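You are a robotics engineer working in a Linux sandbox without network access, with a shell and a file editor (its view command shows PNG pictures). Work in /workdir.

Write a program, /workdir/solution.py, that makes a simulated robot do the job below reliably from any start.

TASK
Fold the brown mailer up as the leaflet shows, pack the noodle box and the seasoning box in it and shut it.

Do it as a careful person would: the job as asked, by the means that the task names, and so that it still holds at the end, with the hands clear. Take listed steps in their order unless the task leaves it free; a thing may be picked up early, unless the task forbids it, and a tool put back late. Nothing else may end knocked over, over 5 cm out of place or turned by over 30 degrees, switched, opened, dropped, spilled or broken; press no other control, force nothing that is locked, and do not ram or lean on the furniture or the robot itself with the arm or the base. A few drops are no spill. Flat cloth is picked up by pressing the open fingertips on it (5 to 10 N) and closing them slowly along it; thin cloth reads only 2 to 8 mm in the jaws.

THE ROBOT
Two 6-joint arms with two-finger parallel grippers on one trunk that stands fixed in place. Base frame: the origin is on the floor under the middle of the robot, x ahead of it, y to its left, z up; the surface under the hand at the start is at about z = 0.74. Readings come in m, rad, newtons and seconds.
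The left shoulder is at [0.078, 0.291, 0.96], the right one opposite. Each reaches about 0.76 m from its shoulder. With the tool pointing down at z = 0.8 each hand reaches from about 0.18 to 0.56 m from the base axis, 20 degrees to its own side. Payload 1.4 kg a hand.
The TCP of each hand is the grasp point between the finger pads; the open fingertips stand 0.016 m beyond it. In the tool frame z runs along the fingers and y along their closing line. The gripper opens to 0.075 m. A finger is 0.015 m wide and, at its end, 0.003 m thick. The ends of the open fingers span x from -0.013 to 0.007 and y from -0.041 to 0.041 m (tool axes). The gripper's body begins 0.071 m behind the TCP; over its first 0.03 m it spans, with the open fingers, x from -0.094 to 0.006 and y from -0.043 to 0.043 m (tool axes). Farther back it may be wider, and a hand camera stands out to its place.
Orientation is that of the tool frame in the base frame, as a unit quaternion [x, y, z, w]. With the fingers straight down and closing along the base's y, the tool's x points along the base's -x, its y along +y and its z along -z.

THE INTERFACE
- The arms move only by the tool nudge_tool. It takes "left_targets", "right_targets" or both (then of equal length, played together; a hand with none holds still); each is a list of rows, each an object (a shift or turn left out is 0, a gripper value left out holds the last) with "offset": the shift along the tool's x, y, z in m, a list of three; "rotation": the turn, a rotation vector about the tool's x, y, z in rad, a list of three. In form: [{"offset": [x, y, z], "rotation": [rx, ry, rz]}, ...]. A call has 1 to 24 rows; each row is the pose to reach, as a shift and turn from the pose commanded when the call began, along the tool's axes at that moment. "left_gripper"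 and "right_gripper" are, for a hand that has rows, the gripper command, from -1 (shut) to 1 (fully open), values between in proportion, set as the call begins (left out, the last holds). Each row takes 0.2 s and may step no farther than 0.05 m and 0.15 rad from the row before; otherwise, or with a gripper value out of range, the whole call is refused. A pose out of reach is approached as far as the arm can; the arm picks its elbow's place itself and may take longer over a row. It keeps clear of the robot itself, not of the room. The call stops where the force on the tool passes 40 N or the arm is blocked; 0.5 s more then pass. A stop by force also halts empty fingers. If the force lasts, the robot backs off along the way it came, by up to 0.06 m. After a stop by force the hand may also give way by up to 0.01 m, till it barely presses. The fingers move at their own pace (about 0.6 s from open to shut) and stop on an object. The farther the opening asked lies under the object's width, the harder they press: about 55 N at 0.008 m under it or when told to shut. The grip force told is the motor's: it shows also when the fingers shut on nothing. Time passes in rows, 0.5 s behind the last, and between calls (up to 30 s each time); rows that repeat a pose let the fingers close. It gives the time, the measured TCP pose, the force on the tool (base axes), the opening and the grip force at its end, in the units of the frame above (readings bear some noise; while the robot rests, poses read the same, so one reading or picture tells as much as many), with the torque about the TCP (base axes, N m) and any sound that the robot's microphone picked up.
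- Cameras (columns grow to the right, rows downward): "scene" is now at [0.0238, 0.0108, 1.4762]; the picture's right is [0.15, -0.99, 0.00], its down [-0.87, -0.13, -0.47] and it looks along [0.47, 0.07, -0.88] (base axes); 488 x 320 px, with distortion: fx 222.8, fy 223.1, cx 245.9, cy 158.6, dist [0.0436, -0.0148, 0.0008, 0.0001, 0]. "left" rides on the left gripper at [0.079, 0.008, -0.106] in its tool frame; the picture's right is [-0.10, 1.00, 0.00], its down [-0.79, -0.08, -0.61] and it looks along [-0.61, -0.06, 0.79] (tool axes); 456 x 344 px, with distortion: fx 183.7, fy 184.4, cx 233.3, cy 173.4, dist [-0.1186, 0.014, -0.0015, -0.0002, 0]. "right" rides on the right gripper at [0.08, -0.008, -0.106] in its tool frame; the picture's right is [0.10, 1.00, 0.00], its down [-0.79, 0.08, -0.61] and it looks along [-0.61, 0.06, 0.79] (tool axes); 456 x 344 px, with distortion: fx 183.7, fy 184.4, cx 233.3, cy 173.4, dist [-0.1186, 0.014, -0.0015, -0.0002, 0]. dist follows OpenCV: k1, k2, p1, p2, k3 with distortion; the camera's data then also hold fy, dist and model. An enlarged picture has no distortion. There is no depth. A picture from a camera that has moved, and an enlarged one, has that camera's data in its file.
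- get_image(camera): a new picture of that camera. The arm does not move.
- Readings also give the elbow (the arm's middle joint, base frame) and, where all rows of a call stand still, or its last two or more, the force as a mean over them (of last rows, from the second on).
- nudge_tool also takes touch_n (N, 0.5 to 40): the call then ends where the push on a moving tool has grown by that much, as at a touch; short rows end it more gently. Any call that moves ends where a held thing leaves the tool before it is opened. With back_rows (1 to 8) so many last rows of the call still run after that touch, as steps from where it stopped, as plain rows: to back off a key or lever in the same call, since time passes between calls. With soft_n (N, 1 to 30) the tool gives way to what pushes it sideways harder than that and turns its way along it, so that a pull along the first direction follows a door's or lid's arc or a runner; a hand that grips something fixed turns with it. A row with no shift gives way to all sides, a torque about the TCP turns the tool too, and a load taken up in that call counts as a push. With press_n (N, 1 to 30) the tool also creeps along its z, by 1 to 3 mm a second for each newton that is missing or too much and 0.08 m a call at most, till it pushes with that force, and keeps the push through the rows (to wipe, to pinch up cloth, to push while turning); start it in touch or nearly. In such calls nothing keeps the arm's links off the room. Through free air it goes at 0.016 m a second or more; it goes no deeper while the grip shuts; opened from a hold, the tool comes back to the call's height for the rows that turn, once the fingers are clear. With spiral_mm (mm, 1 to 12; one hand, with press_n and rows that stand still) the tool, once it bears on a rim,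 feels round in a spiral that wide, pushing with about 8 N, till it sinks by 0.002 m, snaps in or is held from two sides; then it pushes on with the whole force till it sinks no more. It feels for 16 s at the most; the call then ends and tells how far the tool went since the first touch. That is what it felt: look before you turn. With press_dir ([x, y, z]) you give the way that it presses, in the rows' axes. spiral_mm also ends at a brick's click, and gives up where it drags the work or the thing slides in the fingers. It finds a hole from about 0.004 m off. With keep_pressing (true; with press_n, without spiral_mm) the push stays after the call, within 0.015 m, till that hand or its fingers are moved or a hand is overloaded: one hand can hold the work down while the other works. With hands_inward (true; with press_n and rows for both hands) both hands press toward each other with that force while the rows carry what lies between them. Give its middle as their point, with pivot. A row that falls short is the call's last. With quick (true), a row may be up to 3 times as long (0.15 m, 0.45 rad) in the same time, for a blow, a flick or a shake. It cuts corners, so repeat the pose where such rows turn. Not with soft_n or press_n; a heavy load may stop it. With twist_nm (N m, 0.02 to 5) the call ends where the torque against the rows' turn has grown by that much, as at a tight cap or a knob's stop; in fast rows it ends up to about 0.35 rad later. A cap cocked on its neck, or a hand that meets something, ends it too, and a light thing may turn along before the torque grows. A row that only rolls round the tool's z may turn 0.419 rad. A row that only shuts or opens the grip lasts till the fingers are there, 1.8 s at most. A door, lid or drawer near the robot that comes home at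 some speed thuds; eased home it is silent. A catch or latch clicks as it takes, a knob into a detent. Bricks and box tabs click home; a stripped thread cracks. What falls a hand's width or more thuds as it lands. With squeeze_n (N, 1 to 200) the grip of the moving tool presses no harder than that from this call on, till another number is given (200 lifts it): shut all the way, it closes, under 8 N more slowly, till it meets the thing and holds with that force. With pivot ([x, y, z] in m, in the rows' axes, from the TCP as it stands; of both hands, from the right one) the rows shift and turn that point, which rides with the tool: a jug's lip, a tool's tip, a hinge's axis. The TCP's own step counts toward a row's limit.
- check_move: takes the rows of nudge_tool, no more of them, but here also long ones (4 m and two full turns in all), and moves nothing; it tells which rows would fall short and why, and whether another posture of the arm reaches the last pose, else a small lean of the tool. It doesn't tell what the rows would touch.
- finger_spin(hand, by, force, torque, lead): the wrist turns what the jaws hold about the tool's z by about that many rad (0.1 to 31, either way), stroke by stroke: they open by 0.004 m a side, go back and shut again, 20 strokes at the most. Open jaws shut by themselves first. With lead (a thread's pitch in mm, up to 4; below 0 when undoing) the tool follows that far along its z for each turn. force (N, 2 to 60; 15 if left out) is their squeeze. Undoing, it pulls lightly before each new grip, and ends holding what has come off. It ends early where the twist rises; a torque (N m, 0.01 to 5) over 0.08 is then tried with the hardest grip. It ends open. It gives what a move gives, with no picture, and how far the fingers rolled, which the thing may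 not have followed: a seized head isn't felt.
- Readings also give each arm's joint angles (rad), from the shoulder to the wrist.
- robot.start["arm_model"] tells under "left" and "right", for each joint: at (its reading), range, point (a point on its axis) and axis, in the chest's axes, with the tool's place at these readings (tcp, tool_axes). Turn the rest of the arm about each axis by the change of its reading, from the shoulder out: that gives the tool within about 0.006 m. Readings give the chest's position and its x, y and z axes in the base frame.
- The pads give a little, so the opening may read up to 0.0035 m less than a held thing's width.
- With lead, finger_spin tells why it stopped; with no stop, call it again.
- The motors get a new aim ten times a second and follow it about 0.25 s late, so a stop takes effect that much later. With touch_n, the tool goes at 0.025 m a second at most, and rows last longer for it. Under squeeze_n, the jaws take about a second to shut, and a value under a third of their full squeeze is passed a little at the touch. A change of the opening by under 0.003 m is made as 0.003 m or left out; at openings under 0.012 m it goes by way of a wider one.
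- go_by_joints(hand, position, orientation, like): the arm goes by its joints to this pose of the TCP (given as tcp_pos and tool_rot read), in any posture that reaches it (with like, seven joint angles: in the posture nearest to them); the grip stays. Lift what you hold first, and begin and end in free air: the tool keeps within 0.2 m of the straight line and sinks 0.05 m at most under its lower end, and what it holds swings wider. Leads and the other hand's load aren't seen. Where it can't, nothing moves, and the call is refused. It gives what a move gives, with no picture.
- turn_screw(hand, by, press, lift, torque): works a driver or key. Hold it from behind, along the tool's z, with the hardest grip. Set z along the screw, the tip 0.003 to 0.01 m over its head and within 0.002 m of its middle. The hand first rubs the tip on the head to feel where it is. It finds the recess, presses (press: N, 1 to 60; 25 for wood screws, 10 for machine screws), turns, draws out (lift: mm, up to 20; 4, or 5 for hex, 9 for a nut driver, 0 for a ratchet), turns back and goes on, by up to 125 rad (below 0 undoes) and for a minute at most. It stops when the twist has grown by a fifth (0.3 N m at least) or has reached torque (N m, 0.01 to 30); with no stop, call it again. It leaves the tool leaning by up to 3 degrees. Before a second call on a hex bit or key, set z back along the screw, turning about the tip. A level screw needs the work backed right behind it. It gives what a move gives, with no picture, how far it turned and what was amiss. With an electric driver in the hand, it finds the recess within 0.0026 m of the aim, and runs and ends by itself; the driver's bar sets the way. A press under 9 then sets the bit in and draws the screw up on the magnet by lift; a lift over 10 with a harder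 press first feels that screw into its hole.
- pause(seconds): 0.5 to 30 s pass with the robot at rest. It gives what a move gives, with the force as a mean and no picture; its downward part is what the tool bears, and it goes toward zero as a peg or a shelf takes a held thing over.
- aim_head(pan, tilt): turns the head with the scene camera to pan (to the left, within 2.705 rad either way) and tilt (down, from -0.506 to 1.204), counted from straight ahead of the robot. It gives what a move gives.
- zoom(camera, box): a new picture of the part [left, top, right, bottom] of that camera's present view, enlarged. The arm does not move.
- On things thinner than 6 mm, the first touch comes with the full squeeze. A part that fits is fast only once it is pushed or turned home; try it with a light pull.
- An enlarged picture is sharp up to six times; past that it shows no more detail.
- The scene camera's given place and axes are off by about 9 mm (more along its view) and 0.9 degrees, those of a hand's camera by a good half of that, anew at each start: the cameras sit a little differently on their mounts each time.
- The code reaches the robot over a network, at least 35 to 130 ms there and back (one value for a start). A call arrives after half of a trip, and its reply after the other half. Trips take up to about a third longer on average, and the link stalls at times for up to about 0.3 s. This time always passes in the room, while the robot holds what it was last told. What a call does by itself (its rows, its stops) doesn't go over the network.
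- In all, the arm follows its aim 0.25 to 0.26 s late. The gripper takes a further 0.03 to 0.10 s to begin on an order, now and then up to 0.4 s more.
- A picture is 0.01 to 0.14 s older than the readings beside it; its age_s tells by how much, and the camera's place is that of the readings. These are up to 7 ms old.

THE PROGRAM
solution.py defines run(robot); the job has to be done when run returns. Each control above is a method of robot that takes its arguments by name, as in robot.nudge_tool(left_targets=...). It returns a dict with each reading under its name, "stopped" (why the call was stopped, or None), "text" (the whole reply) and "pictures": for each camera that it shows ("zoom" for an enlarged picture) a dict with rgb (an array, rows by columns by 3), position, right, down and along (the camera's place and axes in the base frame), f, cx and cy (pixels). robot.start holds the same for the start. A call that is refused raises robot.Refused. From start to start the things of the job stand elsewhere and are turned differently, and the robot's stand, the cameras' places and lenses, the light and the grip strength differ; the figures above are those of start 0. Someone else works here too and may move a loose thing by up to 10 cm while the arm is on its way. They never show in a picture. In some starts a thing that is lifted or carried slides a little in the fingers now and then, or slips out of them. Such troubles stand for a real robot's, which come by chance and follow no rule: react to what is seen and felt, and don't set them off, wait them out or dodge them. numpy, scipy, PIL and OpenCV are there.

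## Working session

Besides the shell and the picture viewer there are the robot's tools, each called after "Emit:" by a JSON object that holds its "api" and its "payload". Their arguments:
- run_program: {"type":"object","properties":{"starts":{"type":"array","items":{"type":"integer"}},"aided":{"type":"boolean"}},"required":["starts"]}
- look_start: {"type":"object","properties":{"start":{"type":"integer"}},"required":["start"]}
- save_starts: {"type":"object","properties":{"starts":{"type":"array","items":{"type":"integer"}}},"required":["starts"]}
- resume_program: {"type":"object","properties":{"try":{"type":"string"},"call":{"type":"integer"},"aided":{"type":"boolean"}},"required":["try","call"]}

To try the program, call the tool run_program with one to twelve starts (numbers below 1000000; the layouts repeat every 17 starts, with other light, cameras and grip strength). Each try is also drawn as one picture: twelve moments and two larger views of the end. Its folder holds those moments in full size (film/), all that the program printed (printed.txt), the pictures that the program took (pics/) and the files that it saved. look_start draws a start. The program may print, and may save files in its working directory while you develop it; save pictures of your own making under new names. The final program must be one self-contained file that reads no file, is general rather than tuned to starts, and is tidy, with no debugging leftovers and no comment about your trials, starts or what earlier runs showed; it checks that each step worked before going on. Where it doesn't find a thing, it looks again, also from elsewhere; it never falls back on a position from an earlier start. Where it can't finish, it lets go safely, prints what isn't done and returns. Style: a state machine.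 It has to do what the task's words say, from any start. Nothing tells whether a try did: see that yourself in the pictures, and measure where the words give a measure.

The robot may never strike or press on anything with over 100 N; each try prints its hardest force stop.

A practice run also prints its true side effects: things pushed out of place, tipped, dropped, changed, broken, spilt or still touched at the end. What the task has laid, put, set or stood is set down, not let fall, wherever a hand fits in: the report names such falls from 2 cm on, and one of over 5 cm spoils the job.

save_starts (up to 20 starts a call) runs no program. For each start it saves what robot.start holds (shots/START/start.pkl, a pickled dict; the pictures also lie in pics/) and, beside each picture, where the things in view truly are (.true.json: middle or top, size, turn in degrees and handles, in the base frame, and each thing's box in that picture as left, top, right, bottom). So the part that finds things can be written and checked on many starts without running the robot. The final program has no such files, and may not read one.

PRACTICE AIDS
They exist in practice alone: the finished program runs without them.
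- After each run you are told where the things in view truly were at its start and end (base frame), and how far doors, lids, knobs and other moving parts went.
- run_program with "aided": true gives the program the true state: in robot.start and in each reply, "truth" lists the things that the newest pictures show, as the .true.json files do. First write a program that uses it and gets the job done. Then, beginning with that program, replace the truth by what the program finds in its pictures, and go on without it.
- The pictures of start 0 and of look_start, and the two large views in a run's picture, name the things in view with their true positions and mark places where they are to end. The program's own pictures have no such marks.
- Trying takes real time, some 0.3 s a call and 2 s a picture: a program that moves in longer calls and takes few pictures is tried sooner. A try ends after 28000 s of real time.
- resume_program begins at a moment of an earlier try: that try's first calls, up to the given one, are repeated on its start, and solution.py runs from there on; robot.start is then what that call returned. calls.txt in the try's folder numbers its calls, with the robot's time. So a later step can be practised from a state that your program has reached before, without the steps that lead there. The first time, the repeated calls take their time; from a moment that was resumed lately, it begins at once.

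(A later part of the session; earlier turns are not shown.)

```bash
cd /workdir && cat src/d_body.py src/e_vision.py src/f_calib.py
```

```text
# ---------------------------------------------------------------- the robot's shape

class Solid:
    """A convex body, with points on its skin."""

    def __init__(self, corners):
        self.corners = np.array(corners, float)
        hull = ConvexHull(self.corners)
        self.planes = np.unique(hull.equations.round(3), axis=0)
        self.centre = (self.corners.min(0) + self.corners.max(0)) / 2
        self.radius = np.linalg.norm(self.corners - self.centre, axis=1).max()
        shares = np.array([(i, j, 3 - i - j) for i in range(4) for j in range(4 - i)]) / 3
        skin = (shares @ self.corners[hull.simplices]).reshape(-1, 3)
        self.skin = np.unique(skin.round(1), axis=0)

    def distance(self, T, points):
        """A lower bound of the distance of points from the body at the pose T."""
        local = (points - T[:3, 3]) @ T[:3, :3]
        far = np.linalg.norm(local - self.centre, axis=1) - self.radius
        near = far < 40
        if near.any():
            far[near] = (local[near] @ self.planes[:, :3].T + self.planes[:, 3]).max(1)
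        return far.min()


def block(xs, ys, zs):
    return [(x, y, z) for x in xs for y in ys for z in zs]


def drum(a, b, radius):
    a, b = vec(*a), vec(*b)
    ring = np.linalg.svd((b - a)[None])[2][1:]
    return [end + radius * vec(cos(t), sin(t)) @ ring for end in (a, b) for t in np.arange(22.5, 360, 45)]


def finger(s):
    end, waist = block((-9, 6), (0, 3 * s), (0,)), block((-33, 6), (0, 6 * s), (-25,))
    return Solid(end + waist), Solid(waist + block((-94, 6), (0, 27 * s), (-83,)))


FINGERS = {s: finger(s) for s in (1, -1)}
HAND_PARTS = [Solid(block((-94, 6), (-48, 48), (-117, -83))),
              Solid(drum((-44, 0, -117), (-44, 0, -205), 32)),
              Solid(block((63, 97), (-22, 22), (-139, -105)) + block((0,), (-8, 8), (-125, -100)))]
WRIST_PARTS = [Solid(block((20, 85), (-32, 32), (-106, -20))), Solid(drum((0, -38, 0), (0, 38, 0), 36))]
FOREARM_PART = Solid(drum((0, 0, 45), (245, 0, 60), 44))
UPPER_PART = Solid(drum((0, 0, 0), (0, 0, 290), 52))


def hand_solids(T, width):
    fingers = [(part, T @ shift(y=s * width / 2)) for s in FINGERS for part in FINGERS[s]]
    return fingers + [(part, T) for part in HAND_PARTS]


def arm_solids(arm, q, width):
    """The arm's parts and their poses: the fingers first, the upper arm last."""
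    upper, fore, wrist, tip = (arm.base_error() @ T for T in arm.links(q + arm.errors[:6]))
    return (hand_solids(tip, width) + [(part, wrist) for part in WRIST_PARTS]
            + [(FOREARM_PART, fore), (UPPER_PART, upper)])


TRUNK = [Solid(block((-200, 155), (-420, 420), (865, 895))), Solid(drum((-20, 0, 890), (-20, 0, 1500), 60))]


def card_points(panel, spacing=9.0):
    low, high = panel.outline.min(0), panel.outline.max(0)
    inside = np.array([(x, y) for x in np.arange(low[0] + 4, high[0], spacing)
                       for y in np.arange(low[1] + 4, high[1], spacing)])
    flat = np.vstack([inside[panel.outside(inside) < 0], panel.outline, panel.points[:, :2]])
    return np.insert(flat, 2, CARD / 2, 1)


CARD_POINTS = {name: card_points(panel) for name, panel in PANELS.items()}


def mailer_points(mailer, but=()):
    frames = mailer.frames()
    return np.vstack([apply(frames[n], CARD_POINTS[n]) for n in NAMES if n not in but])


class Room:
    """What an arm has to keep clear of: the table, the leaflet, the trunk and loose points."""

    def __init__(self, points, far_limit, other_solids=()):
        self.far_limit = far_limit
        self.points = np.vstack([np.zeros((1, 3))] + list(points))
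        self.other = list(other_solids)
        self.other_skin = np.vstack([np.zeros((1, 3))] + [apply(T, solid.skin) for solid, T in self.other])

    def gap(self, solids):
        """The least distance between these solids and the room; the robot's own parts count as nearer."""
        skin = np.vstack([apply(T, solid.skin) for solid, T in solids])
        gaps = [skin[:, 2].min() - TABLE, self.far_limit - skin[:, 0].max()]
        gaps += [solid.distance(T, self.points) for solid, T in solids]
        gaps += [solid.distance(T, self.other_skin) - 5 for solid, T in solids]
        gaps += [solid.distance(T, skin) - 5 for solid, T in self.other]
        free = np.vstack([apply(T, solid.corners) for solid, T in solids if solid is not UPPER_PART])
        return min(gaps + [part.distance(np.eye(4), free) for part in TRUNK])


def plan_way(arm, start, goal, width, room, keep=18.0):
    """Joint angles to pass on a free way from start to goal, or None."""
    def gap(q):
        return room.gap(arm_solids(arm, q, width))

    def reach(a, b):
        return float(abs(b - a) @ (500, 550, 450, 280, 200, 110))

    ends = [(q, gap(q)) for q in (start, goal)]

    def free(a, b):
        t = 0.0
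        while t < 1:
            q = a + (b - a) * t
            spare = gap(q) - min([keep] + [g - 2 + 0.12 * reach(q, end) for end, g in ends])
            if spare < 0:
                return False
            t += max(15, 1.5 * spare) / max(reach(a, b), 1)
        return True

    def lifted(q, by):
        T = arm.true_pose(q)
        for share in (0.0, 0.15, 0.3):
            moved, margin = arm.solve(pose(by + share * (arm.base - T[:3, 3]) * (1, 1, 0)) @ T)
            if margin > 0.03:
                return moved
        return q

    def drawn_back(q, by):
        moved, margin = arm.solve(arm.true_pose(q) @ shift(z=-by))
        return moved if margin > 0.03 else q

    def ways():
        yield []
        for back in (0, 60):
            for height in (50, 110, 190, 270):
                first, last = drawn_back(start, back), drawn_back(goal, back)
                a, b = lifted(first, height * EZ), lifted(last, height * EZ)
                yield from ([first, a], [b, last], [first, a, b, last])
        chance = np.random.default_rng(0)
        for k in range(150):
            a, b = (lifted(q, chance.uniform((-90, -130, 0), (50, 130, 220))) for q in (start, goal))
            middle = np.clip((a + b) / 2 + chance.normal(0, 0.35, 6), JOINT_LOW + 0.05, JOINT_HIGH - 0.05)
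            yield [a, middle, b] if k % 2 and arm.solve(arm.true_pose(middle))[1] > 0.05 else [a, b]

    for way in ways():
        stops = [start] + [q for q in way if q is not start and q is not goal] + [goal]
        if all(free(a, b) for a, b in zip(stops, stops[1:])):
            return stops[1:]
    return plan_way(arm, start, goal, width, room, 5.0) if keep > 5 else None

# ---------------------------------------------------------------- pictures

def reported_pose(data):
    return pose(1000 * np.asarray(data["position"]),
                Rotation.from_matrix(np.column_stack([data[k] for k in ("right", "down", "along")])).as_matrix())


class Picture:
    """A picture, the true pose of its camera and the pixels that the robot itself covers."""

    def __init__(self, data, eye, solids=()):
        self.rgb, self.eye = np.asarray(data["rgb"]), eye
        self.focus = vec(data["f"], data.get("fy", data["f"]))
        self.centre = vec(data["cx"], data["cy"])
        self.lens = np.asarray(data.get("dist", np.zeros(5)), float)
        self.size = vec(*self.rgb.shape[1::-1])
        self.colour = np.log(cv2.GaussianBlur(self.rgb.astype(np.float32), (0, 0), 0.7) + 4)
        self.tint = self.colour[..., 0] - self.colour[..., 2]
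        self.light = self.colour.mean(2)
        grain = cv2.GaussianBlur(abs(self.light - cv2.GaussianBlur(self.light, (0, 0), 1.2)), (0, 0), 1.3)
        self.flutes = grain / (0.018 + 2 * np.median(grain))
        self.covered = np.zeros(self.tint.shape, np.uint8)
        for solid, T in solids:
            local = apply(inverse(eye) @ T, solid.skin)
            local = local[np.linalg.norm(local, axis=1) < 2.3 * local[:, 2]]
            if len(local) > 2 and solid.distance(T, eye[None, :3, 3]) > 10:
                hull = cv2.convexHull(self.project(apply(eye, local))[0].round().astype(np.int32))
                cv2.fillConvexPoly(self.covered, hull, 1)

    def project(self, points):
        """Pixels of points, and which of them lie in the picture."""
        local = apply(inverse(self.eye), np.atleast_2d(points))
        x, y = (local[:, :2] / np.maximum(local[:, 2:], 1e-3)).clip(-2.1, 2.1).T
        k1, k2, p1, p2, k3 = self.lens
        r = x * x + y * y
        g = 1 + r * (k1 + r * (k2 + r * k3))
        bent = np.column_stack([x * g + 2 * p1 * x * y + p2 * (r + 2 * x * x),
                                y * g + 2 * p2 * x * y + p1 * (r + 2 * y * y)])
        pixels = self.centre + self.focus * bent
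        return pixels, (r < 4) & (local[:, 2] > 15) & ((pixels > 3) & (pixels < self.size - 4)).all(1)

    def rays(self, pixels):
        matrix = np.array([[self.focus[0], 0, self.centre[0]], [0, self.focus[1], self.centre[1]], [0, 0, 1]])
        flat = cv2.undistortPointsIter(np.asarray(pixels, float).reshape(-1, 1, 2), matrix, self.lens, None, None,
                                       (cv2.TERM_CRITERIA_COUNT, 20, 0))[:, 0]
        return unit(np.insert(flat, 2, 1, 1)) @ self.eye[:3, :3].T

    def on_level(self, pixels, height):
        rays = self.rays(pixels)
        return self.eye[:3, 3] + rays * ((height - self.eye[2, 3]) / rays[:, 2:])

    @staticmethod
    def values(layer, pixels):
        return map_coordinates(layer, [pixels[..., 1], pixels[..., 0]], order=1, mode="nearest")


class Edges:
    """The mailer's edges that a picture should show: its rim, and cut edges as dark lines before the card."""

    def __init__(self, mailer, picture):
        frames, eye = mailer.frames(), picture.eye[:3, 3]
        owner = np.concatenate([np.full(len(p.points), i) for i, p in enumerate(PANELS.values())])
        points = np.vstack([apply(frames[n], p.points) for n, p in PANELS.items()])
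        outward = np.vstack([p.normals @ frames[n][:3, :3].T for n, p in PANELS.items()])
        faces = np.array([frames[n][:3, 2] for n in NAMES])
        pixels, shown = picture.project(points)
        shown[shown] = picture.values(picture.covered, pixels[shown]) == 0
        owner, points, outward, cut = owner[shown], points[shown], outward[shown], CUT[shown]
        face, view = faces[owner], unit(points - eye)
        across = np.cross(np.cross(face, outward), view)
        steep = np.linalg.norm(across, axis=1) > 0.25
        across = unit(across + 1e-9) * np.where((across * outward).sum(1) < 0, -1, 1)[:, None]
        in_front = cast(frames, eye, points)[1] > 1 - 5 / np.linalg.norm(points - eye, axis=1)
        self.rim = cast(frames, eye, points + 3.5 * across)[0] < 0
        keep = steep & in_front & (self.rim | (cut & ((outward * view).sum(1) < -0.5)))
        points = points + face * (self.rim * np.tanh(4 * (face * across).sum(1)))[:, None]
        self.owner, self.points, self.rim, across = owner[keep], points[keep], self.rim[keep], across[keep]
        self.pixels = picture.project(self.points)[0]
        along = picture.project(self.points + np.cross(across, view[keep]))[0] - self.pixels
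        self.normals = unit(along[:, ::-1] * (1, -1) + 1e-9)
        slopes = np.stack([picture.project(self.points + axis)[0] - self.pixels for axis in np.eye(3)], 1)
        self.slopes = (slopes * self.normals[:, None]).sum(2)
        flip = np.where((self.slopes * across).sum(1) < 0, -1, 1)[:, None]
        self.normals, self.slopes = self.normals * flip, self.slopes * flip
        self.picture, self.frames = picture, frames

    def jacobian(self, hinges):
        """How far each edge moves outward (px) with the mailer's twist and with its hinges (rad)."""
        base = self.frames["base"]
        columns = [self.slopes @ base[:3, :3], np.cross(self.points - base[:3, 3], self.slopes) @ base[:3, :3]]
        for hinge in hinges:
            panel, T = PANELS[hinge], self.frames[hinge]
            moves = np.array([hangs_on(name, hinge) for name in NAMES])[self.owner]
            lever = np.cross(self.points - apply(T, panel.pivot), self.slopes) @ (T[:3, :3] @ panel.axis)
            columns.append((lever * moves)[:, None])
        return np.hstack(columns)

    def search(self, reach):
        """The offset (px) of the picture's best edge within reach of each, and whether there is one."""
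        span = np.ceil(reach.max(initial=1))
        steps = np.arange(-span - 2.5, span + 2.6, 0.5)
        pixels = self.pixels[:, None] + self.normals[:, None] * steps[:, None]
        tint, light = (self.picture.values(layer, pixels) for layer in (self.picture.tint, self.picture.light))
        tint, light = ((v[:, :-8] + v[:, 2:-6] - v[:, 6:-2] - v[:, 8:]) / 2 for v in (tint, light))
        steps = steps[4:-4]
        flutes = self.picture.values(self.picture.flutes, pixels[:, 4:-4])
        strength = np.where(self.rim[:, None], tint * (light < 0.3) / 0.22, flutes * (abs(tint) < 0.3))
        best = (strength * (1 - 0.4 * (steps / reach[:, None]) ** 2).clip(0) * (abs(steps) <= reach[:, None])).argmax(1)
        best = best.clip(1, len(steps) - 2)
        a, b, c = (strength[np.arange(len(best)), best + k] for k in (-1, 0, 1))
        offset = steps[best] + 0.25 * ((c - a) / np.maximum(2 * b - a - c, 1e-6)).clip(-2, 2)
        return offset, (b > 1) & (np.minimum(a, c) > 0.4)


class Fit:
    """The mailer that agrees best with pictures, starting from a guess and its uncertainty.

    `spread` is that of the mailer's twist (mm, degrees), `loose` that of the hinges to be fitted.
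    """

    def __init__(self, guess, pictures, spread, loose=None):
        loose = loose or {}
        hinges = list(loose)
        sigma = np.r_[spread[:3], np.radians(spread[3:]), np.radians([loose[h] for h in hinges])]
        x = np.zeros(len(sigma))
        for share in (2.5, 1.8, 1.2, 0.8, 0.5, 0.3, 0.15, 0.0, 0.0):
            mailer = self.moved(guess, hinges, x)
            rows, offsets, scales, weights, owners, rims, found = [], [], [], [], [], [], []
            for picture in pictures:
                edges = Edges(mailer, picture)
                J = edges.jacobian(hinges)
                grain = np.maximum(1.0, 0.9 * np.linalg.norm(edges.slopes, axis=1))
                reach = np.minimum(2.5 * grain + share * np.linalg.norm(J * sigma, axis=1), 60)
                offset, seen = edges.search(reach)
                for store, value in ((rows, J / grain[:, None]), (offsets, offset / grain), (found, seen),
                                     (scales, reach / grain / 4), (weights, np.where(edges.rim, 1, 0.6)),
                                     (owners, edges.owner), (rims, edges.rim)):
                    store.append(value)
            J, offset, scale, weight, owner, rim, seen = map(
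                np.concatenate, (rows, offsets, scales, weights, owners, rims, found))
            step = np.zeros(len(x))
            for k in range(6):
                miss = (offset - J @ step) / (scale * (2 if k < 2 else 1))
                w = seen * weight / (1 + miss ** 2) / (1 + 4 * scale ** 2)
                self.information = (J.T * w) @ J
                step = np.linalg.solve(self.information + np.diag(sigma ** -2), J.T @ (w * offset) - x / sigma ** 2)
            x = x + step
        self.mailer = self.moved(guess, hinges, x)
        agrees = seen & (abs(offset - J @ step) < 1.3)
        self.count = int((agrees & rim).sum())
        self.share = self.count / max(rim.sum(), 1)
        self.score = np.where(agrees, np.where(rim, 1, 1.5), -0.5).sum()
        self.agreeing = {n: int(agrees[owner == i].sum()) for i, n in enumerate(NAMES)}
        left = np.sqrt(np.diag(np.linalg.inv(self.information + np.diag(sigma ** -2))))
        self.doubt = dict(zip(hinges, np.degrees(left[6:])))

    @staticmethod
    def moved(guess, hinges, x):
        angles = {h: guess.angles[h] + d for h, d in zip(hinges, np.degrees(x[6:]))}
        return guess.changed(angles, guess.frame @ twist(x[:6]))


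# ---------------------------------------------------------------- calibration

ARM_SPREAD = np.r_[np.radians([1.5, 1.5, 1.5, 4, 4, 4]), [8] * 3, np.radians([0.6] * 3), [5] * 3, np.radians([0.5] * 3)]
FINGER_ENDS = vec((3.6, 40, -2), (3.6, -40, -2))
HEAD_SPREAD = np.r_[[9] * 3, np.radians([0.9] * 3)]


class Sighting:
    """The flat blank as one picture shows it. `source` is an arm's joints or the head's pose."""

    def __init__(self, arm, source, picture, fit, session):
        self.arm, self.source, self.session = arm, source, session
        self.seen = inverse(fit.mailer.frame) @ picture.eye
        noise = np.linalg.inv(fit.information[:6, :6] + np.diag(np.r_[[1e-4] * 3, [1.0] * 3]))
        if arm:
            noise += np.diag(np.r_[[0.5] * 3, [0.002] * 3] ** 2)
        self.weight = np.linalg.cholesky(np.linalg.inv(noise)).T


def finger_ends(arm, pictures):
    """Directions (x/z, y/z) in which the hand's camera sees the ends of its open fingers."""
    lens = pictures[0]
    red = np.percentile([p.rgb[..., 0] for p in pictures], 60, axis=0).astype(np.float32)
    ends = []
    for pixel in lens.project(apply(lens.eye @ inverse(arm.mount), FINGER_ENDS))[0]:
        u, v = pixel.round().astype(int) - 24
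        patch = cv2.resize(red[v:v + 48, u:u + 48], None, fx=4, fy=4, interpolation=cv2.INTER_CUBIC)
        dark = patch < (np.percentile(patch, 3) + np.median(patch[:96])) / 2
        _, labels, stats, _ = cv2.connectedComponentsWithStats(dark.astype(np.uint8))
        rows, columns = np.nonzero(labels == 1 + stats[1:, cv2.CC_STAT_AREA].argmax())
        end = rows < rows.min() + 16
        ray = lens.rays(vec(u, v) + (vec(columns[end].mean(), rows[end].mean()) - 1.5) / 4)[0] @ lens.eye[:3, :3]
        ends.append(ray[:2] / ray[2])
    return np.array(ends)


def calibrate(arms, head_error, sightings, frames):
    """Fits the arms' errors, the head camera's error and the blank's places to the sightings."""
    spread = np.r_[ARM_SPREAD, ARM_SPREAD, HEAD_SPREAD]

    def misses(x):
        found = [x[:42] / spread]
        for arm, errors in zip(arms, (x[:18], x[18:36])):
            ends = apply(inverse(arm.mount @ twist(errors[12:])), FINGER_ENDS)
            if arm.ends is not None:
                found.append(np.arcsinh((ends[:, :2] / ends[:, 2:] - arm.ends).ravel() / 0.004) * 3)
        for s in sightings:
            if s.arm:
                eye = s.arm.camera_pose(s.source, x[:18] if s.arm is arms[0] else x[18:36])
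            else:
                eye = s.source @ twist(x[36:42])
            miss = s.weight @ untwist(s.seen @ inverse(eye) @ placed(*x[42 + 3 * s.session:][:3]))
            found.append(miss / (1 + miss @ miss / 100) ** 0.35)
        return np.concatenate(found)

    start = np.r_[arms[0].errors, arms[1].errors, head_error, np.ravel([(*T[:2, 3], yaw_of(T)) for T in frames])]
    x = least_squares(misses, start, x_scale=np.r_[spread, [5, 5, 1] * len(frames)], ftol=1e-4, max_nfev=25).x
    arms[0].errors, arms[1].errors = x[:18], x[18:36]
    return x[36:42], [placed(*v) for v in x[42:].reshape(-1, 3)], misses(x)[42:]
```

```bash
cd /workdir && cat src/g_survey.py src/h_work.py src/i_place.py
```

```text
# ---------------------------------------------------------------- finding things

class TopView:
    """A picture laid flat on the table's level: rows along x, columns along y."""

    PITCH = 5.0
    CORNER = vec(0, -900)

    def __init__(self, picture):
        rows, columns = np.mgrid[0:210, 0:360]
        self.x, self.y = self.CORNER[0] + self.PITCH * rows, self.CORNER[1] + self.PITCH * columns
        pixels, shown = picture.project(np.column_stack([self.x.ravel(), self.y.ravel(), np.full(rows.size, TABLE)]))
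        pixels = pixels.reshape(*rows.shape, 2)
        self.shown = shown.reshape(rows.shape) & (picture.values(picture.covered, pixels) == 0)
        colour = np.dstack([picture.values(picture.colour[..., k], pixels) for k in range(3)])
        middle = colour[self.shown & (abs(self.x - 500) < 140) & (abs(self.y) < 480)]
        tints = middle[:, 0] - middle[:, 2]
        self.table_colour = np.median(middle[abs(tints - np.percentile(tints, 30)) < 0.08], axis=0)
        self.colour = colour - self.table_colour
        self.tint = self.colour[..., 0] - self.colour[..., 2]

    def likely_places(self, mailer, eye, count=4):
        """Frames at which the outline of this mailer best matches the brown in the view."""
        brown = (((self.tint - 0.3) / 0.25).clip(-1, 1) * self.shown).astype(np.float32)
        half, found = 64, []
        padded = cv2.copyMakeBorder(brown, *[half] * 4, cv2.BORDER_CONSTANT, value=0)
        for yaw in range(0, 360, 5):
            shape = np.zeros((2 * half + 1,) * 2, np.uint8)
            centre = vec(400, 0, TABLE)
            for name, T in mailer.changed(frame=placed(400, 0, yaw)).frames().items():
                corners = apply(T, np.insert(PANELS[name].outline, 2, 0, 1))
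                cast_down = eye + (corners - eye) * ((TABLE - eye[2]) / (corners[:, 2:] - eye[2]))
                cv2.fillPoly(shape, [((cast_down - centre)[:, 1::-1] / self.PITCH + half).round().astype(np.int32)], 1)
            ring = cv2.dilate(shape, np.ones((11, 11), np.uint8)) - shape
            score = cv2.matchTemplate(padded, (shape / shape.sum() - ring / ring.sum()).astype(np.float32), cv2.TM_CCORR)
            score[(abs(self.x - 450) > 280) | (abs(self.y) > 450)] = -9
            best = np.unravel_index(score.argmax(), score.shape)
            found.append((score[best], self.x[best], self.y[best], yaw))
        places = []
        for _, x, y, yaw in sorted(found, reverse=True):
            if all(abs(wrap(yaw - other[2])) > 12 for other in places):
                places.append((x, y, yaw))
        return [placed(*p) for p in places[:count]]

    def table_bounds(self, mailer):
        """The table's near edge, its right and left ends, and the line at which the leaflet begins."""
        flat = apply(inverse(mailer.frame), np.dstack([self.x, self.y, np.full(self.x.shape, TABLE)]))
        blank = np.min([panel.outside(flat) for panel in PANELS.values()], axis=0) < 25
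        known = self.shown & ~blank
        bare = self.colour.mean(2) - 2 * abs(self.tint)

        def brink(places, where, axis):
            """The first of these rows or columns at which the table falls away."""
            profile = np.ma.median(np.ma.masked_array(bare, ~where), axis=axis)[places]
            drops = np.flatnonzero((profile[:-4] - profile[4:]).filled(0) > 0.22)
            return places[drops[0] + 2] if len(drops) else places[-1]

        middle = known & (abs(self.y) < 450)
        near = self.x[brink(np.arange(78, 32, -1), middle, 1), 0]
        band = known & (self.x > near + 30) & (self.x < near + 400)
        right, left = (self.y[0, brink(180 + s * np.arange(90, 150), band, 0)] for s in (-1, 1))
        printed = (self.tint > 0.3) & middle & (self.x > near + 380)
        printed = cv2.erode(printed.astype(np.uint8), np.ones((5, 5), np.uint8)) > 0
        return near, right, left, min(self.x[printed].min(initial=1100) - 55, near + 530)


BOX_SIZES = {"noodle box": vec(130, 54, 22), "seasoning box": vec(80, 48, 18)}


class Box:
    """One of the two boxes; its frame lies under its middle, with x along its length."""

    def __init__(self, name, frame):
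        self.name, self.frame = name, frame

    @property
    def size(self):
        return BOX_SIZES[self.name]

    def points(self, counts=(9, 5, 2)):
        spans = [np.linspace(*ends, n) for ends, n in zip(((-0.5, 0.5), (-0.5, 0.5), (0, 1)), counts)]
        return apply(self.frame, np.array(block(*spans)) * self.size)


def find_box(name, picture, white, level=TABLE, near=None):
    """The box as it lies on this level, known by its colour, or None. `white` is the table's colour."""
    red, green, blue = np.moveaxis(picture.colour - white, 2, 0)
    if name == "noodle box":
        mask = (blue - red > 0.45) & (blue - green > 0.15)
    else:
        mask = (green - red > 0.25) & (green - blue > 0.1)
    size = BOX_SIZES[name]
    contours = cv2.findContours(cv2.morphologyEx(mask.astype(np.uint8), cv2.MORPH_CLOSE, np.ones((3, 3), np.uint8)),
                                cv2.RETR_EXTERNAL, cv2.CHAIN_APPROX_NONE)[0]
    pixels = [c[:, 0].astype(float) for c in contours if len(c) >= 8]
    spots = [picture.on_level(p, level + size[2] / 2)[:, :2] for p in pixels]
    directions = np.array([(cos(a), sin(a)) for a in range(0, 360, 10)])
    best = 4.5, None
    for spot in spots:
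        middle = (spot.min(0) + spot.max(0)) / 2
        if not (100 < middle[0] < 850 and abs(middle[1]) < 800) or (near is not None and np.linalg.norm(middle - near[:2]) > 160):
            continue
        parts = [i for i, other in enumerate(spots) if np.linalg.norm(other - middle, axis=1).max() < 0.75 * size[0]]
        if not parts:
            continue
        (x, y), sides, yaw = cv2.minAreaRect(np.vstack([spots[i] for i in parts]).astype(np.float32))
        extent = (np.vstack([pixels[i] for i in parts]) @ directions.T).max(0) + 1.1
        scale = np.linalg.norm(picture.eye[:3, 3] - (x, y, level)) / picture.focus[0]

        def misses(v):
            corners = Box(name, shift(z=level - TABLE) @ placed(*v)).points((2, 2, 2))
            return scale * ((picture.project(corners)[0] @ directions.T).max(0) - extent)

        fit = least_squares(misses, (x, y, yaw + 90 * (sides[0] < sides[1])), loss="soft_l1", f_scale=2)
        miss = np.median(abs(fit.fun)) / max(1.0, 0.5 * scale)
        if miss < best[0]:
            best = miss, Box(name, shift(z=level - TABLE) @ placed(*fit.x))
    return best[1]


# ---------------------------------------------------------------- looking and getting about

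VIEW_TURNS = [(-15, 0, 0), (10, 30, 70), (-45, -35, -60), (-40, 35, -75), (8, -30, -80), (-45, -30, 85),
              (-55, 20, 30), (5, -40, 25), (-10, 42, -20)]
LYING = vec(4, 4, 0.2, 0.05, 0.05, 2)


class Worker(Rig):
    """The robot with what it knows of the table, the mailer and the boxes."""

    def __init__(self, robot):
        super().__init__(robot)
        for arm in self.arms:
            arm.mount = inverse(arm.forward(arm.joints)) @ reported_pose(robot.start["pictures"][arm.name])
        self.head_error = np.zeros(6)
        self.head = None
        self.mailer = None
        self.boxes = {}
        self.near_edge, self.right_end, self.left_end, self.far_limit = 100.0, -500.0, 500.0, 640.0
        self.white = None
        self.sightings, self.places = [], []

    def solids(self):
        """What hides the mailer or its outline: the robot, and the floor before the table."""
        floor = Solid(block((60, self.near_edge + 5), (-700, 700), (TABLE - 1, TABLE)))
        return ([s for arm in self.arms for s in arm_solids(arm, arm.joints, arm.width)]
                + [(floor, np.eye(4)), (TRUNK[0], np.eye(4))])

    def room(self, arm, but=()):
        other = self.other(arm)
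        points = [mailer_points(self.mailer, but)] if self.mailer else []
        points += [box.points() for name, box in self.boxes.items() if name not in but]
        return Room(points, self.far_limit, arm_solids(other, other.joints, other.width))

    def travel(self, arm, goal, width=None, rest=0, keep=18.0):
        """Takes a hand through free air to a pose, or to joint angles."""
        if goal.ndim == 2:
            goal, margin = arm.solve(goal)
            if margin < 0:
                raise Trouble("a pose lies out of the %s arm's reach" % arm.name)
        widest = arm.width if width is None else max(width, arm.width)
        way = plan_way(arm, arm.aimed, goal, widest, self.room(arm), keep)
        if way is None:
            raise Trouble("the %s arm finds no free way" % arm.name)
        self.sweep(arm, way, width, rest)

    def park(self, *arms):
        for arm in arms or self.arms:
            goal = vec(-1.2, 0.2, 1.55, 1.25, np.pi / 2, 0)
            if abs(arm.aimed - goal).max() > 0.05:
                self.travel(arm, goal)

    def scene(self, points=None, border=12):
        """A picture from the head, enlarged to these points if there are any."""
        if points is None or self.head is None:
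            data = self.robot.get_image(camera="scene")["pictures"]["scene"]
            self.head = {**data, "rgb": data["rgb"] * 0}
        if points is not None:
            whole = Picture(self.head, reported_pose(self.head) @ twist(self.head_error))
            pixels = whole.project(points)[0]
            low, high = pixels.min(0) - border, pixels.max(0) + border
            half = np.minimum(max(((high - low) / whole.size).max(), 1 / 6), 1) * whole.size / 2
            middle = np.clip((low + high) / 2, half, whole.size - half)
            box = [int(round(v)) for v in np.r_[middle - half, middle + half]]
            data = self.robot.zoom(camera="scene", box=box)["pictures"]["zoom"]
        picture = Picture(data, reported_pose(data) @ twist(self.head_error), self.solids())
        picture.reported = reported_pose(data)
        return picture

    def hand_picture(self, arm):
        data = self.robot.get_image(camera=arm.name)["pictures"][arm.name]
        return Picture(data, arm.camera_pose(arm.joints), self.solids())

    def search_mailer(self, shape):
        """Finds the mailer, folded like `shape`, anywhere on the table."""
        picture = self.scene()
        fits = [Fit(shape.changed(frame=T), [picture], vec(10, 10, 0.2, 0.05, 0.05, 4))
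                for T in TopView(picture).likely_places(shape, picture.eye[:3, 3])]
        best = max(fits, key=lambda fit: fit.score)
        if best.share < 0.45:
            raise Trouble("the mailer is not to be seen")
        self.mailer = best.mailer

    def survey(self):
        self.near_edge = 100.0
        view = TopView(self.scene())
        self.white = view.table_colour
        self.near_edge, self.right_end, self.left_end, self.far_limit = view.table_bounds(self.mailer)

    def look_at_mailer(self, *guesses, arms=(), spread=LYING):
        """Fits the mailer's place and creases anew, also from these guesses of the creases last worked on."""
        for attempt in range(2):
            known = self.mailer
            shapes = [known] + [known.changed(guess) for guess in guesses]
            pictures = [self.scene(np.vstack([shape.corners() for shape in shapes]))]
            pictures += [self.hand_picture(arm) for arm in arms]
            loose = {h: 3.0 for h in HINGES if any(abs(a) > 5 and hangs_on(h, n) for n, a in known.angles.items())}
            loose.update({h: 9.0 for guess in guesses for h in guess})
            keep_look(self, pictures, guesses, spread)
            fit = max((Fit(shape, pictures, spread, loose) for shape in shapes), key=lambda f: f.score)
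            if fit.share < 0.6:
                fit = max(fit, Fit(fit.mailer, pictures, spread * 4, loose), key=lambda f: f.score)
            if fit.share > 0.5 and fit.count > 40:
                T = fit.mailer.frame
                self.mailer = fit.mailer.changed(frame=placed(*T[:2, 3], yaw_of(T)))
                seen_log(self, fit, loose)
                return fit
            seen_log(self, fit, loose)
            if not attempt:
                self.search_mailer(known)
        raise Trouble("the mailer does not look as it should")

    def look_at_box(self, name):
        """Finds a box on the table: where it was last seen, else anywhere."""
        last = self.boxes[name].frame[:3, 3] if name in self.boxes else None
        spots = [(x, y, TABLE) for y in (480, -480, 0) for x in (self.near_edge + 230,)]
        if name == "seasoning box":
            spots = spots[1:] + spots[:1]
        for spot, half in [(last, 110)] * (last is not None) + [(spot, 270) for spot in spots]:
            box = find_box(name, self.scene(spot + half * vec((-1, -1, 0), (-1, 1, 0), (1, -1, 0), (1, 1, 0))), self.white)
            if box and half > 110:
                box = find_box(name, self.scene(box.points()), self.white) or box
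            if box:
                self.boxes[name] = box
                return box
        raise Trouble("the %s is not to be seen" % name)

    def view_pose(self, arm, turns, chance):
        """Joint angles at which the hand is turned about so and its camera shows much of the blank."""
        room, best = self.room(arm), (70, None)
        eye = Picture(self.robot.start["pictures"][arm.name], np.eye(4))
        outline = np.vstack([PANELS[n].outline for n in NAMES])
        outline = apply(self.mailer.frame, np.insert(outline, 2, 0, 1))
        for k in range(60):
            at = apply(self.mailer.frame, (*chance.uniform((-130, -70), (130, 180)), chance.uniform(60, 140)))
            pitch, lean, roll = np.radians(turns) * (1 - k / 150)
            azimuth = np.arctan2(*(at - arm.base)[1::-1])
            R = about_z(azimuth) @ about_y(pitch) @ about_x(arm.side * lean) @ about_z(arm.side * roll) @ FINGERS_DOWN
            q, margin = arm.solve(pose(at, R))
            if margin > 0.1:
                eye.eye = arm.camera_pose(q)
                pixels, shown = eye.project(outline)
                count = 100 * (shown & (pixels[:, 1] < 150 + 0.5 * abs(pixels[:, 0] - eye.centre[0]))).mean()
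                count = 70 + count - 0.3 * k
                if count > best[0] and room.gap(arm_solids(arm, q, FULL_WIDTH)) > 35:
                    best = count, q
        return best[1]

    def learn_errors(self, views):
        """Looks at the flat blank with all cameras and fits the robot's hidden errors to it."""
        session, chance = len(self.places), np.random.default_rng(len(self.places))
        picture = self.scene(self.mailer.corners())
        fit = Fit(self.mailer, [picture], vec(8, 8, 8, 1, 1, 2))
        self.sightings.append(Sighting(None, picture.reported, picture, fit, session))
        self.places.append(self.mailer.frame)
        for arm in self.arms:
            known = sum(s.arm is arm for s in self.sightings) >= 3
            goals = [q for q in (self.view_pose(arm, t, chance) for t in VIEW_TURNS[:views]) if q is not None]
            pictures = []
            while goals:
                goal = goals.pop(int(np.argmin([abs(q - arm.aimed).max() for q in goals])))
                self.travel(arm, goal, FULL_WIDTH, rest=2, keep=30)
                picture = self.hand_picture(arm)
                fit = Fit(self.mailer, [picture], vec(5, 5, 5, 1, 1, 1) * (1 if known else 4))
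                pictures.append(picture)
                if fit.count > 60 and fit.share > 0.55:
                    self.sightings.append(Sighting(arm, arm.joints, picture, fit, session))
            if len(pictures) >= 3:
                arm.ends = finger_ends(arm, pictures)
            self.park(arm)
        self.head_error, self.places, misses = calibrate(self.arms, self.head_error, self.sightings, self.places)
        self.mailer = Mailer(self.places[-1])
        return misses


# ---------------------------------------------------------------- moving things about

BLANK_MIDDLE = vec(0, 60, 0)


def line(A, B, step=15.0, swing=5.0, about=(0, 0, 0)):
    """Poses from A to B, on which the point `about` goes straight."""
    P = pose(about)
    n = max(1, int(np.ceil((vec(*apart(A @ P, B @ P)) / (step, swing)).max())))
    return [between(A @ P, B @ P, k / n) @ inverse(P) for k in range(n + 1)]


class Mover(Worker):

    def work_place(self):
        """Where the blank's walls are raised: before the robot, with the lid to the nearer side."""
        return placed(min(400, self.far_limit - 225), 0, 0 if self.mailer.frame[0, 0] > 0 else 180)

    def blank_way(self, overshoot=1.0):
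        """The blank's frames on its way to the work place: first along, then round."""
        now, middle = self.mailer.frame, pose(BLANK_MIDDLE)
        goal = between(now @ middle, self.work_place() @ middle, overshoot) @ inverse(middle)
        arrived = pose(apply(goal, BLANK_MIDDLE) - apply(now, BLANK_MIDDLE)) @ now
        if apart(now, goal)[1] < 15:
            return line(now, goal, about=BLANK_MIDDLE)
        return line(now, arrived)[:-1] + line(arrived, goal, about=BLANK_MIDDLE)

    def drag(self, ways, depth=6.0):
        """Presses shut fingertips on what lies under their first poses and draws it through the others."""
        for arm, way in ways.items():
            self.travel(arm, shift(z=30) @ way[0], 0)
        self.move({arm: [shift(z=z) @ way[0] for z in (14, 6, 1, -3, -depth)] for arm, way in ways.items()})
        leads = {arm: pose(9 * unit(way[-1][:3, 3] - way[-2][:3, 3] + 1e-6) - depth * EZ) for arm, way in ways.items()}
        self.move({arm: [shift(z=-depth) @ T for T in way[1:]] + [leads[arm] @ way[-1]] for arm, way in ways.items()},
                  step=18, rest=2)
        self.move({arm: [shift(z=5) @ arm.pose, shift(z=45) @ arm.pose] for arm in ways})

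    def track(self, arm, spot, way, both):
        """The poses of a fingertip that stays on this spot of the blank, as far along its way as it can."""
        poses = []
        for frame in way:
            at = apply(frame, (*spot, CARD))
            T = hand(at, -EZ, arm.base - at)
            if at[0] < max(self.near_edge + 35, 265) or (both and arm.side * at[1] < 70) or arm.margin([T, shift(z=45) @ T]) < 0.08:
                break
            poses.append(T)
        return poses

    def stroke(self, way):
        """Tracks for one hand that draws the blank along, or for two that also turn it."""
        spots = [p for p in np.array(block(range(-210, 211, 15), range(-105, 280, 15), (0,)))[:, :2]
                 if all(min(panel.outside(p + d) for panel in PANELS.values()) < 0
                        for d in 17 * vec((1, 1), (1, -1), (-1, 1), (-1, -1)))]
        off = [np.linalg.norm(spot - BLANK_MIDDLE[:2]) for spot in spots]
        along = apply(way[-1], BLANK_MIDDLE) - apply(way[0], BLANK_MIDDLE)
        if np.linalg.norm(along) > 90:
            way = line(way[0], pose(along) @ way[0])
            tracks = [(self.track(arm, spot, way, False), r, arm) for arm in self.arms
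                      for spot, r in zip(spots, off) if r < 130]
            poses, _, arm = max(tracks, key=lambda t: len(t[0]) - t[1] / 15)
            ways = {arm: poses}
        else:
            ways = {arm: max(((self.track(arm, spot, way, True), r) for spot, r in zip(spots, off) if r > 100),
                             key=lambda t: len(t[0]) + min(t[1], 170) / 100)[0] for arm in self.arms}
        count = min(len(poses) for poses in ways.values())
        if count < 2:
            raise Trouble("no hand can slide the blank")
        return {arm: poses[:count] for arm, poses in ways.items()}, way[count - 1]

    def slide_blank(self):
        for _ in range(9):
            far, turned = apart(self.mailer.frame, self.work_place())
            if far < 15 and turned < 4:
                return
            ways, reached = self.stroke(self.blank_way(1.25))
            self.drag(ways)
            self.mailer = Mailer(between(self.mailer.frame, reached, 0.75))
            self.park()
            self.look_at_mailer(spread=LYING * 3)
            log("stroke", [a.name for a in ways], reached[:2, 3], yaw_of(reached), self.mailer.frame[:2, 3], yaw_of(self.mailer.frame))
        raise Trouble("the blank does not come to the work place")

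    def grasps(self, frame):
        """Ways to take a box by its long sides, in its own frame; the upright ones first."""
        return [turn(EY, lean, (0, 0, 5)) @ turn(EX, tilt, (0, 0, 5)) @ hand(vec(0, 0, 5), -EZ, s * EX)
                for lean in (0, 15, -15, 30, -30, 45, -45) for tilt in (0,) for s in (1, -1)]

    def can_reach(self, arm, poses, width, room, gap=3.0):
        solved = [arm.solve(T) for T in poses]
        return (min(m for _, m in solved) > 0.05
                and all(room.gap(arm_solids(arm, q, width)) > gap for q, _ in solved))

    def draw_nearer(self, arm, box):
        """Draws a box that lies too far off toward the arm, with a fingertip on its top."""
        top = apply(box.frame, box.size[2] * EZ)
        inward = unit((arm.base - top) * (1, 1, 0))
        for lean in range(20, 70, 5):
            T = hand(top + 5 * sin(lean) * EZ, -cos(lean) * EZ - sin(lean) * inward, inward)
            if arm.margin([T, shift(z=30) @ T]) > 0.08:
                return self.drag({arm: line(T, pose(110 * inward) @ T)}, depth=8)
        raise Trouble("the %s lies out of reach" % box.name)

    def take_box(self, arm, name, grasp):
        """Grips the box where it now lies; tells whether it is in the fingers."""
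        box = self.boxes[name]
        T = box.frame @ grasp
        self.travel(arm, shift(z=45) @ T, FULL_WIDTH, rest=1)
        seen = find_box(name, self.hand_picture(arm), self.white, near=box.frame[:3, 3])
        turned = seen and wrap(2 * (yaw_of(seen.frame) - yaw_of(box.frame))) / 2
        log("box by hand", seen and seen.frame[:2, 3] - box.frame[:2, 3], turned)
        if seen is None or np.linalg.norm(seen.frame[:2, 3] - box.frame[:2, 3]) > 25 or abs(turned) > 10:
            return False
        box.frame = placed(*seen.frame[:2, 3], yaw_of(box.frame) + turned)
        T = box.frame @ grasp
        self.move({arm: [shift(z=35) @ T]})
        self.move({arm: [T]}, step=12, rest=1)
        self.grip({arm: 0}, squeeze_n=25)
        if abs(arm.width - box.size[1]) > 6:
            self.grip({arm: FULL_WIDTH})
            self.move({arm: [shift(z=45) @ T]})
            return False
        return True

    def clear_box(self, name, taken):
        """Sets a box aside unless it lies clear of the points in `taken` and in reach."""
        for _ in range(5):
            box = self.look_at_box(name)
            arm = self.left if box.frame[1, 3] > 0 else self.right
            room = self.room(arm, but=[name])

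            def spare(frame):
                return np.linalg.norm(Box(name, frame).points((5, 3, 1))[:, None, :2] - taken[:, :2], axis=2).min()

            grasps = [g for g in self.grasps(box.frame) if self.can_reach(
                arm, [box.frame @ g, shift(z=45) @ box.frame @ g], FULL_WIDTH, room, gap=-3)]
            if grasps and spare(box.frame) > 40:
                return
            if not grasps:
                self.draw_nearer(arm, box)
                self.park(arm)
                continue
            homes = [placed(x, arm.side * y, yaw) for y in range(450, 640, 20)
                     for x in self.near_edge + vec(85, 130, 180, 230) for yaw in range(0, 360, 30)
                     if self.right_end + 55 < arm.side * y < self.left_end - 55 and x > 300]
            homes.sort(key=lambda H: sum(apart(H, box.frame)) + 100 * abs(H[1, 0]))
            plans = ((g, H) for H in homes if spare(H) > 55 for g in grasps[:2]
                     if Box(name, H).points()[:, 1].min() > self.right_end + 15
                     and self.can_reach(arm, [shift(z=12) @ T @ g for T in line(box.frame, H, 50, 20)], 60, room))
            grasp, home = next(plans, (None, None))
            if grasp is None:
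                raise Trouble("there is no room to set the %s aside" % name)
            if self.take_box(arm, name, grasp):
                self.move({arm: [shift(z=12) @ box.frame @ grasp, shift(z=12) @ home @ grasp]}, step=20)
                self.move({arm: [shift(z=-1) @ home @ grasp]}, step=6, rest=1)
                self.grip({arm: FULL_WIDTH})
                self.move({arm: [shift(z=45) @ home @ grasp]})
                self.boxes[name] = Box(name, home)
            self.park(arm)
        raise Trouble("the %s does not get out of the way" % name)

    def make_room(self):
        taken = [mailer_points(Mailer(frame))[::12] for frame in self.blank_way()[::2]]
        taken = np.vstack(taken + [block(np.linspace(200, 640, 16), np.linspace(-370, 370, 25), (TABLE,))])
        for name in BOX_SIZES:
            self.clear_box(name, taken)
```

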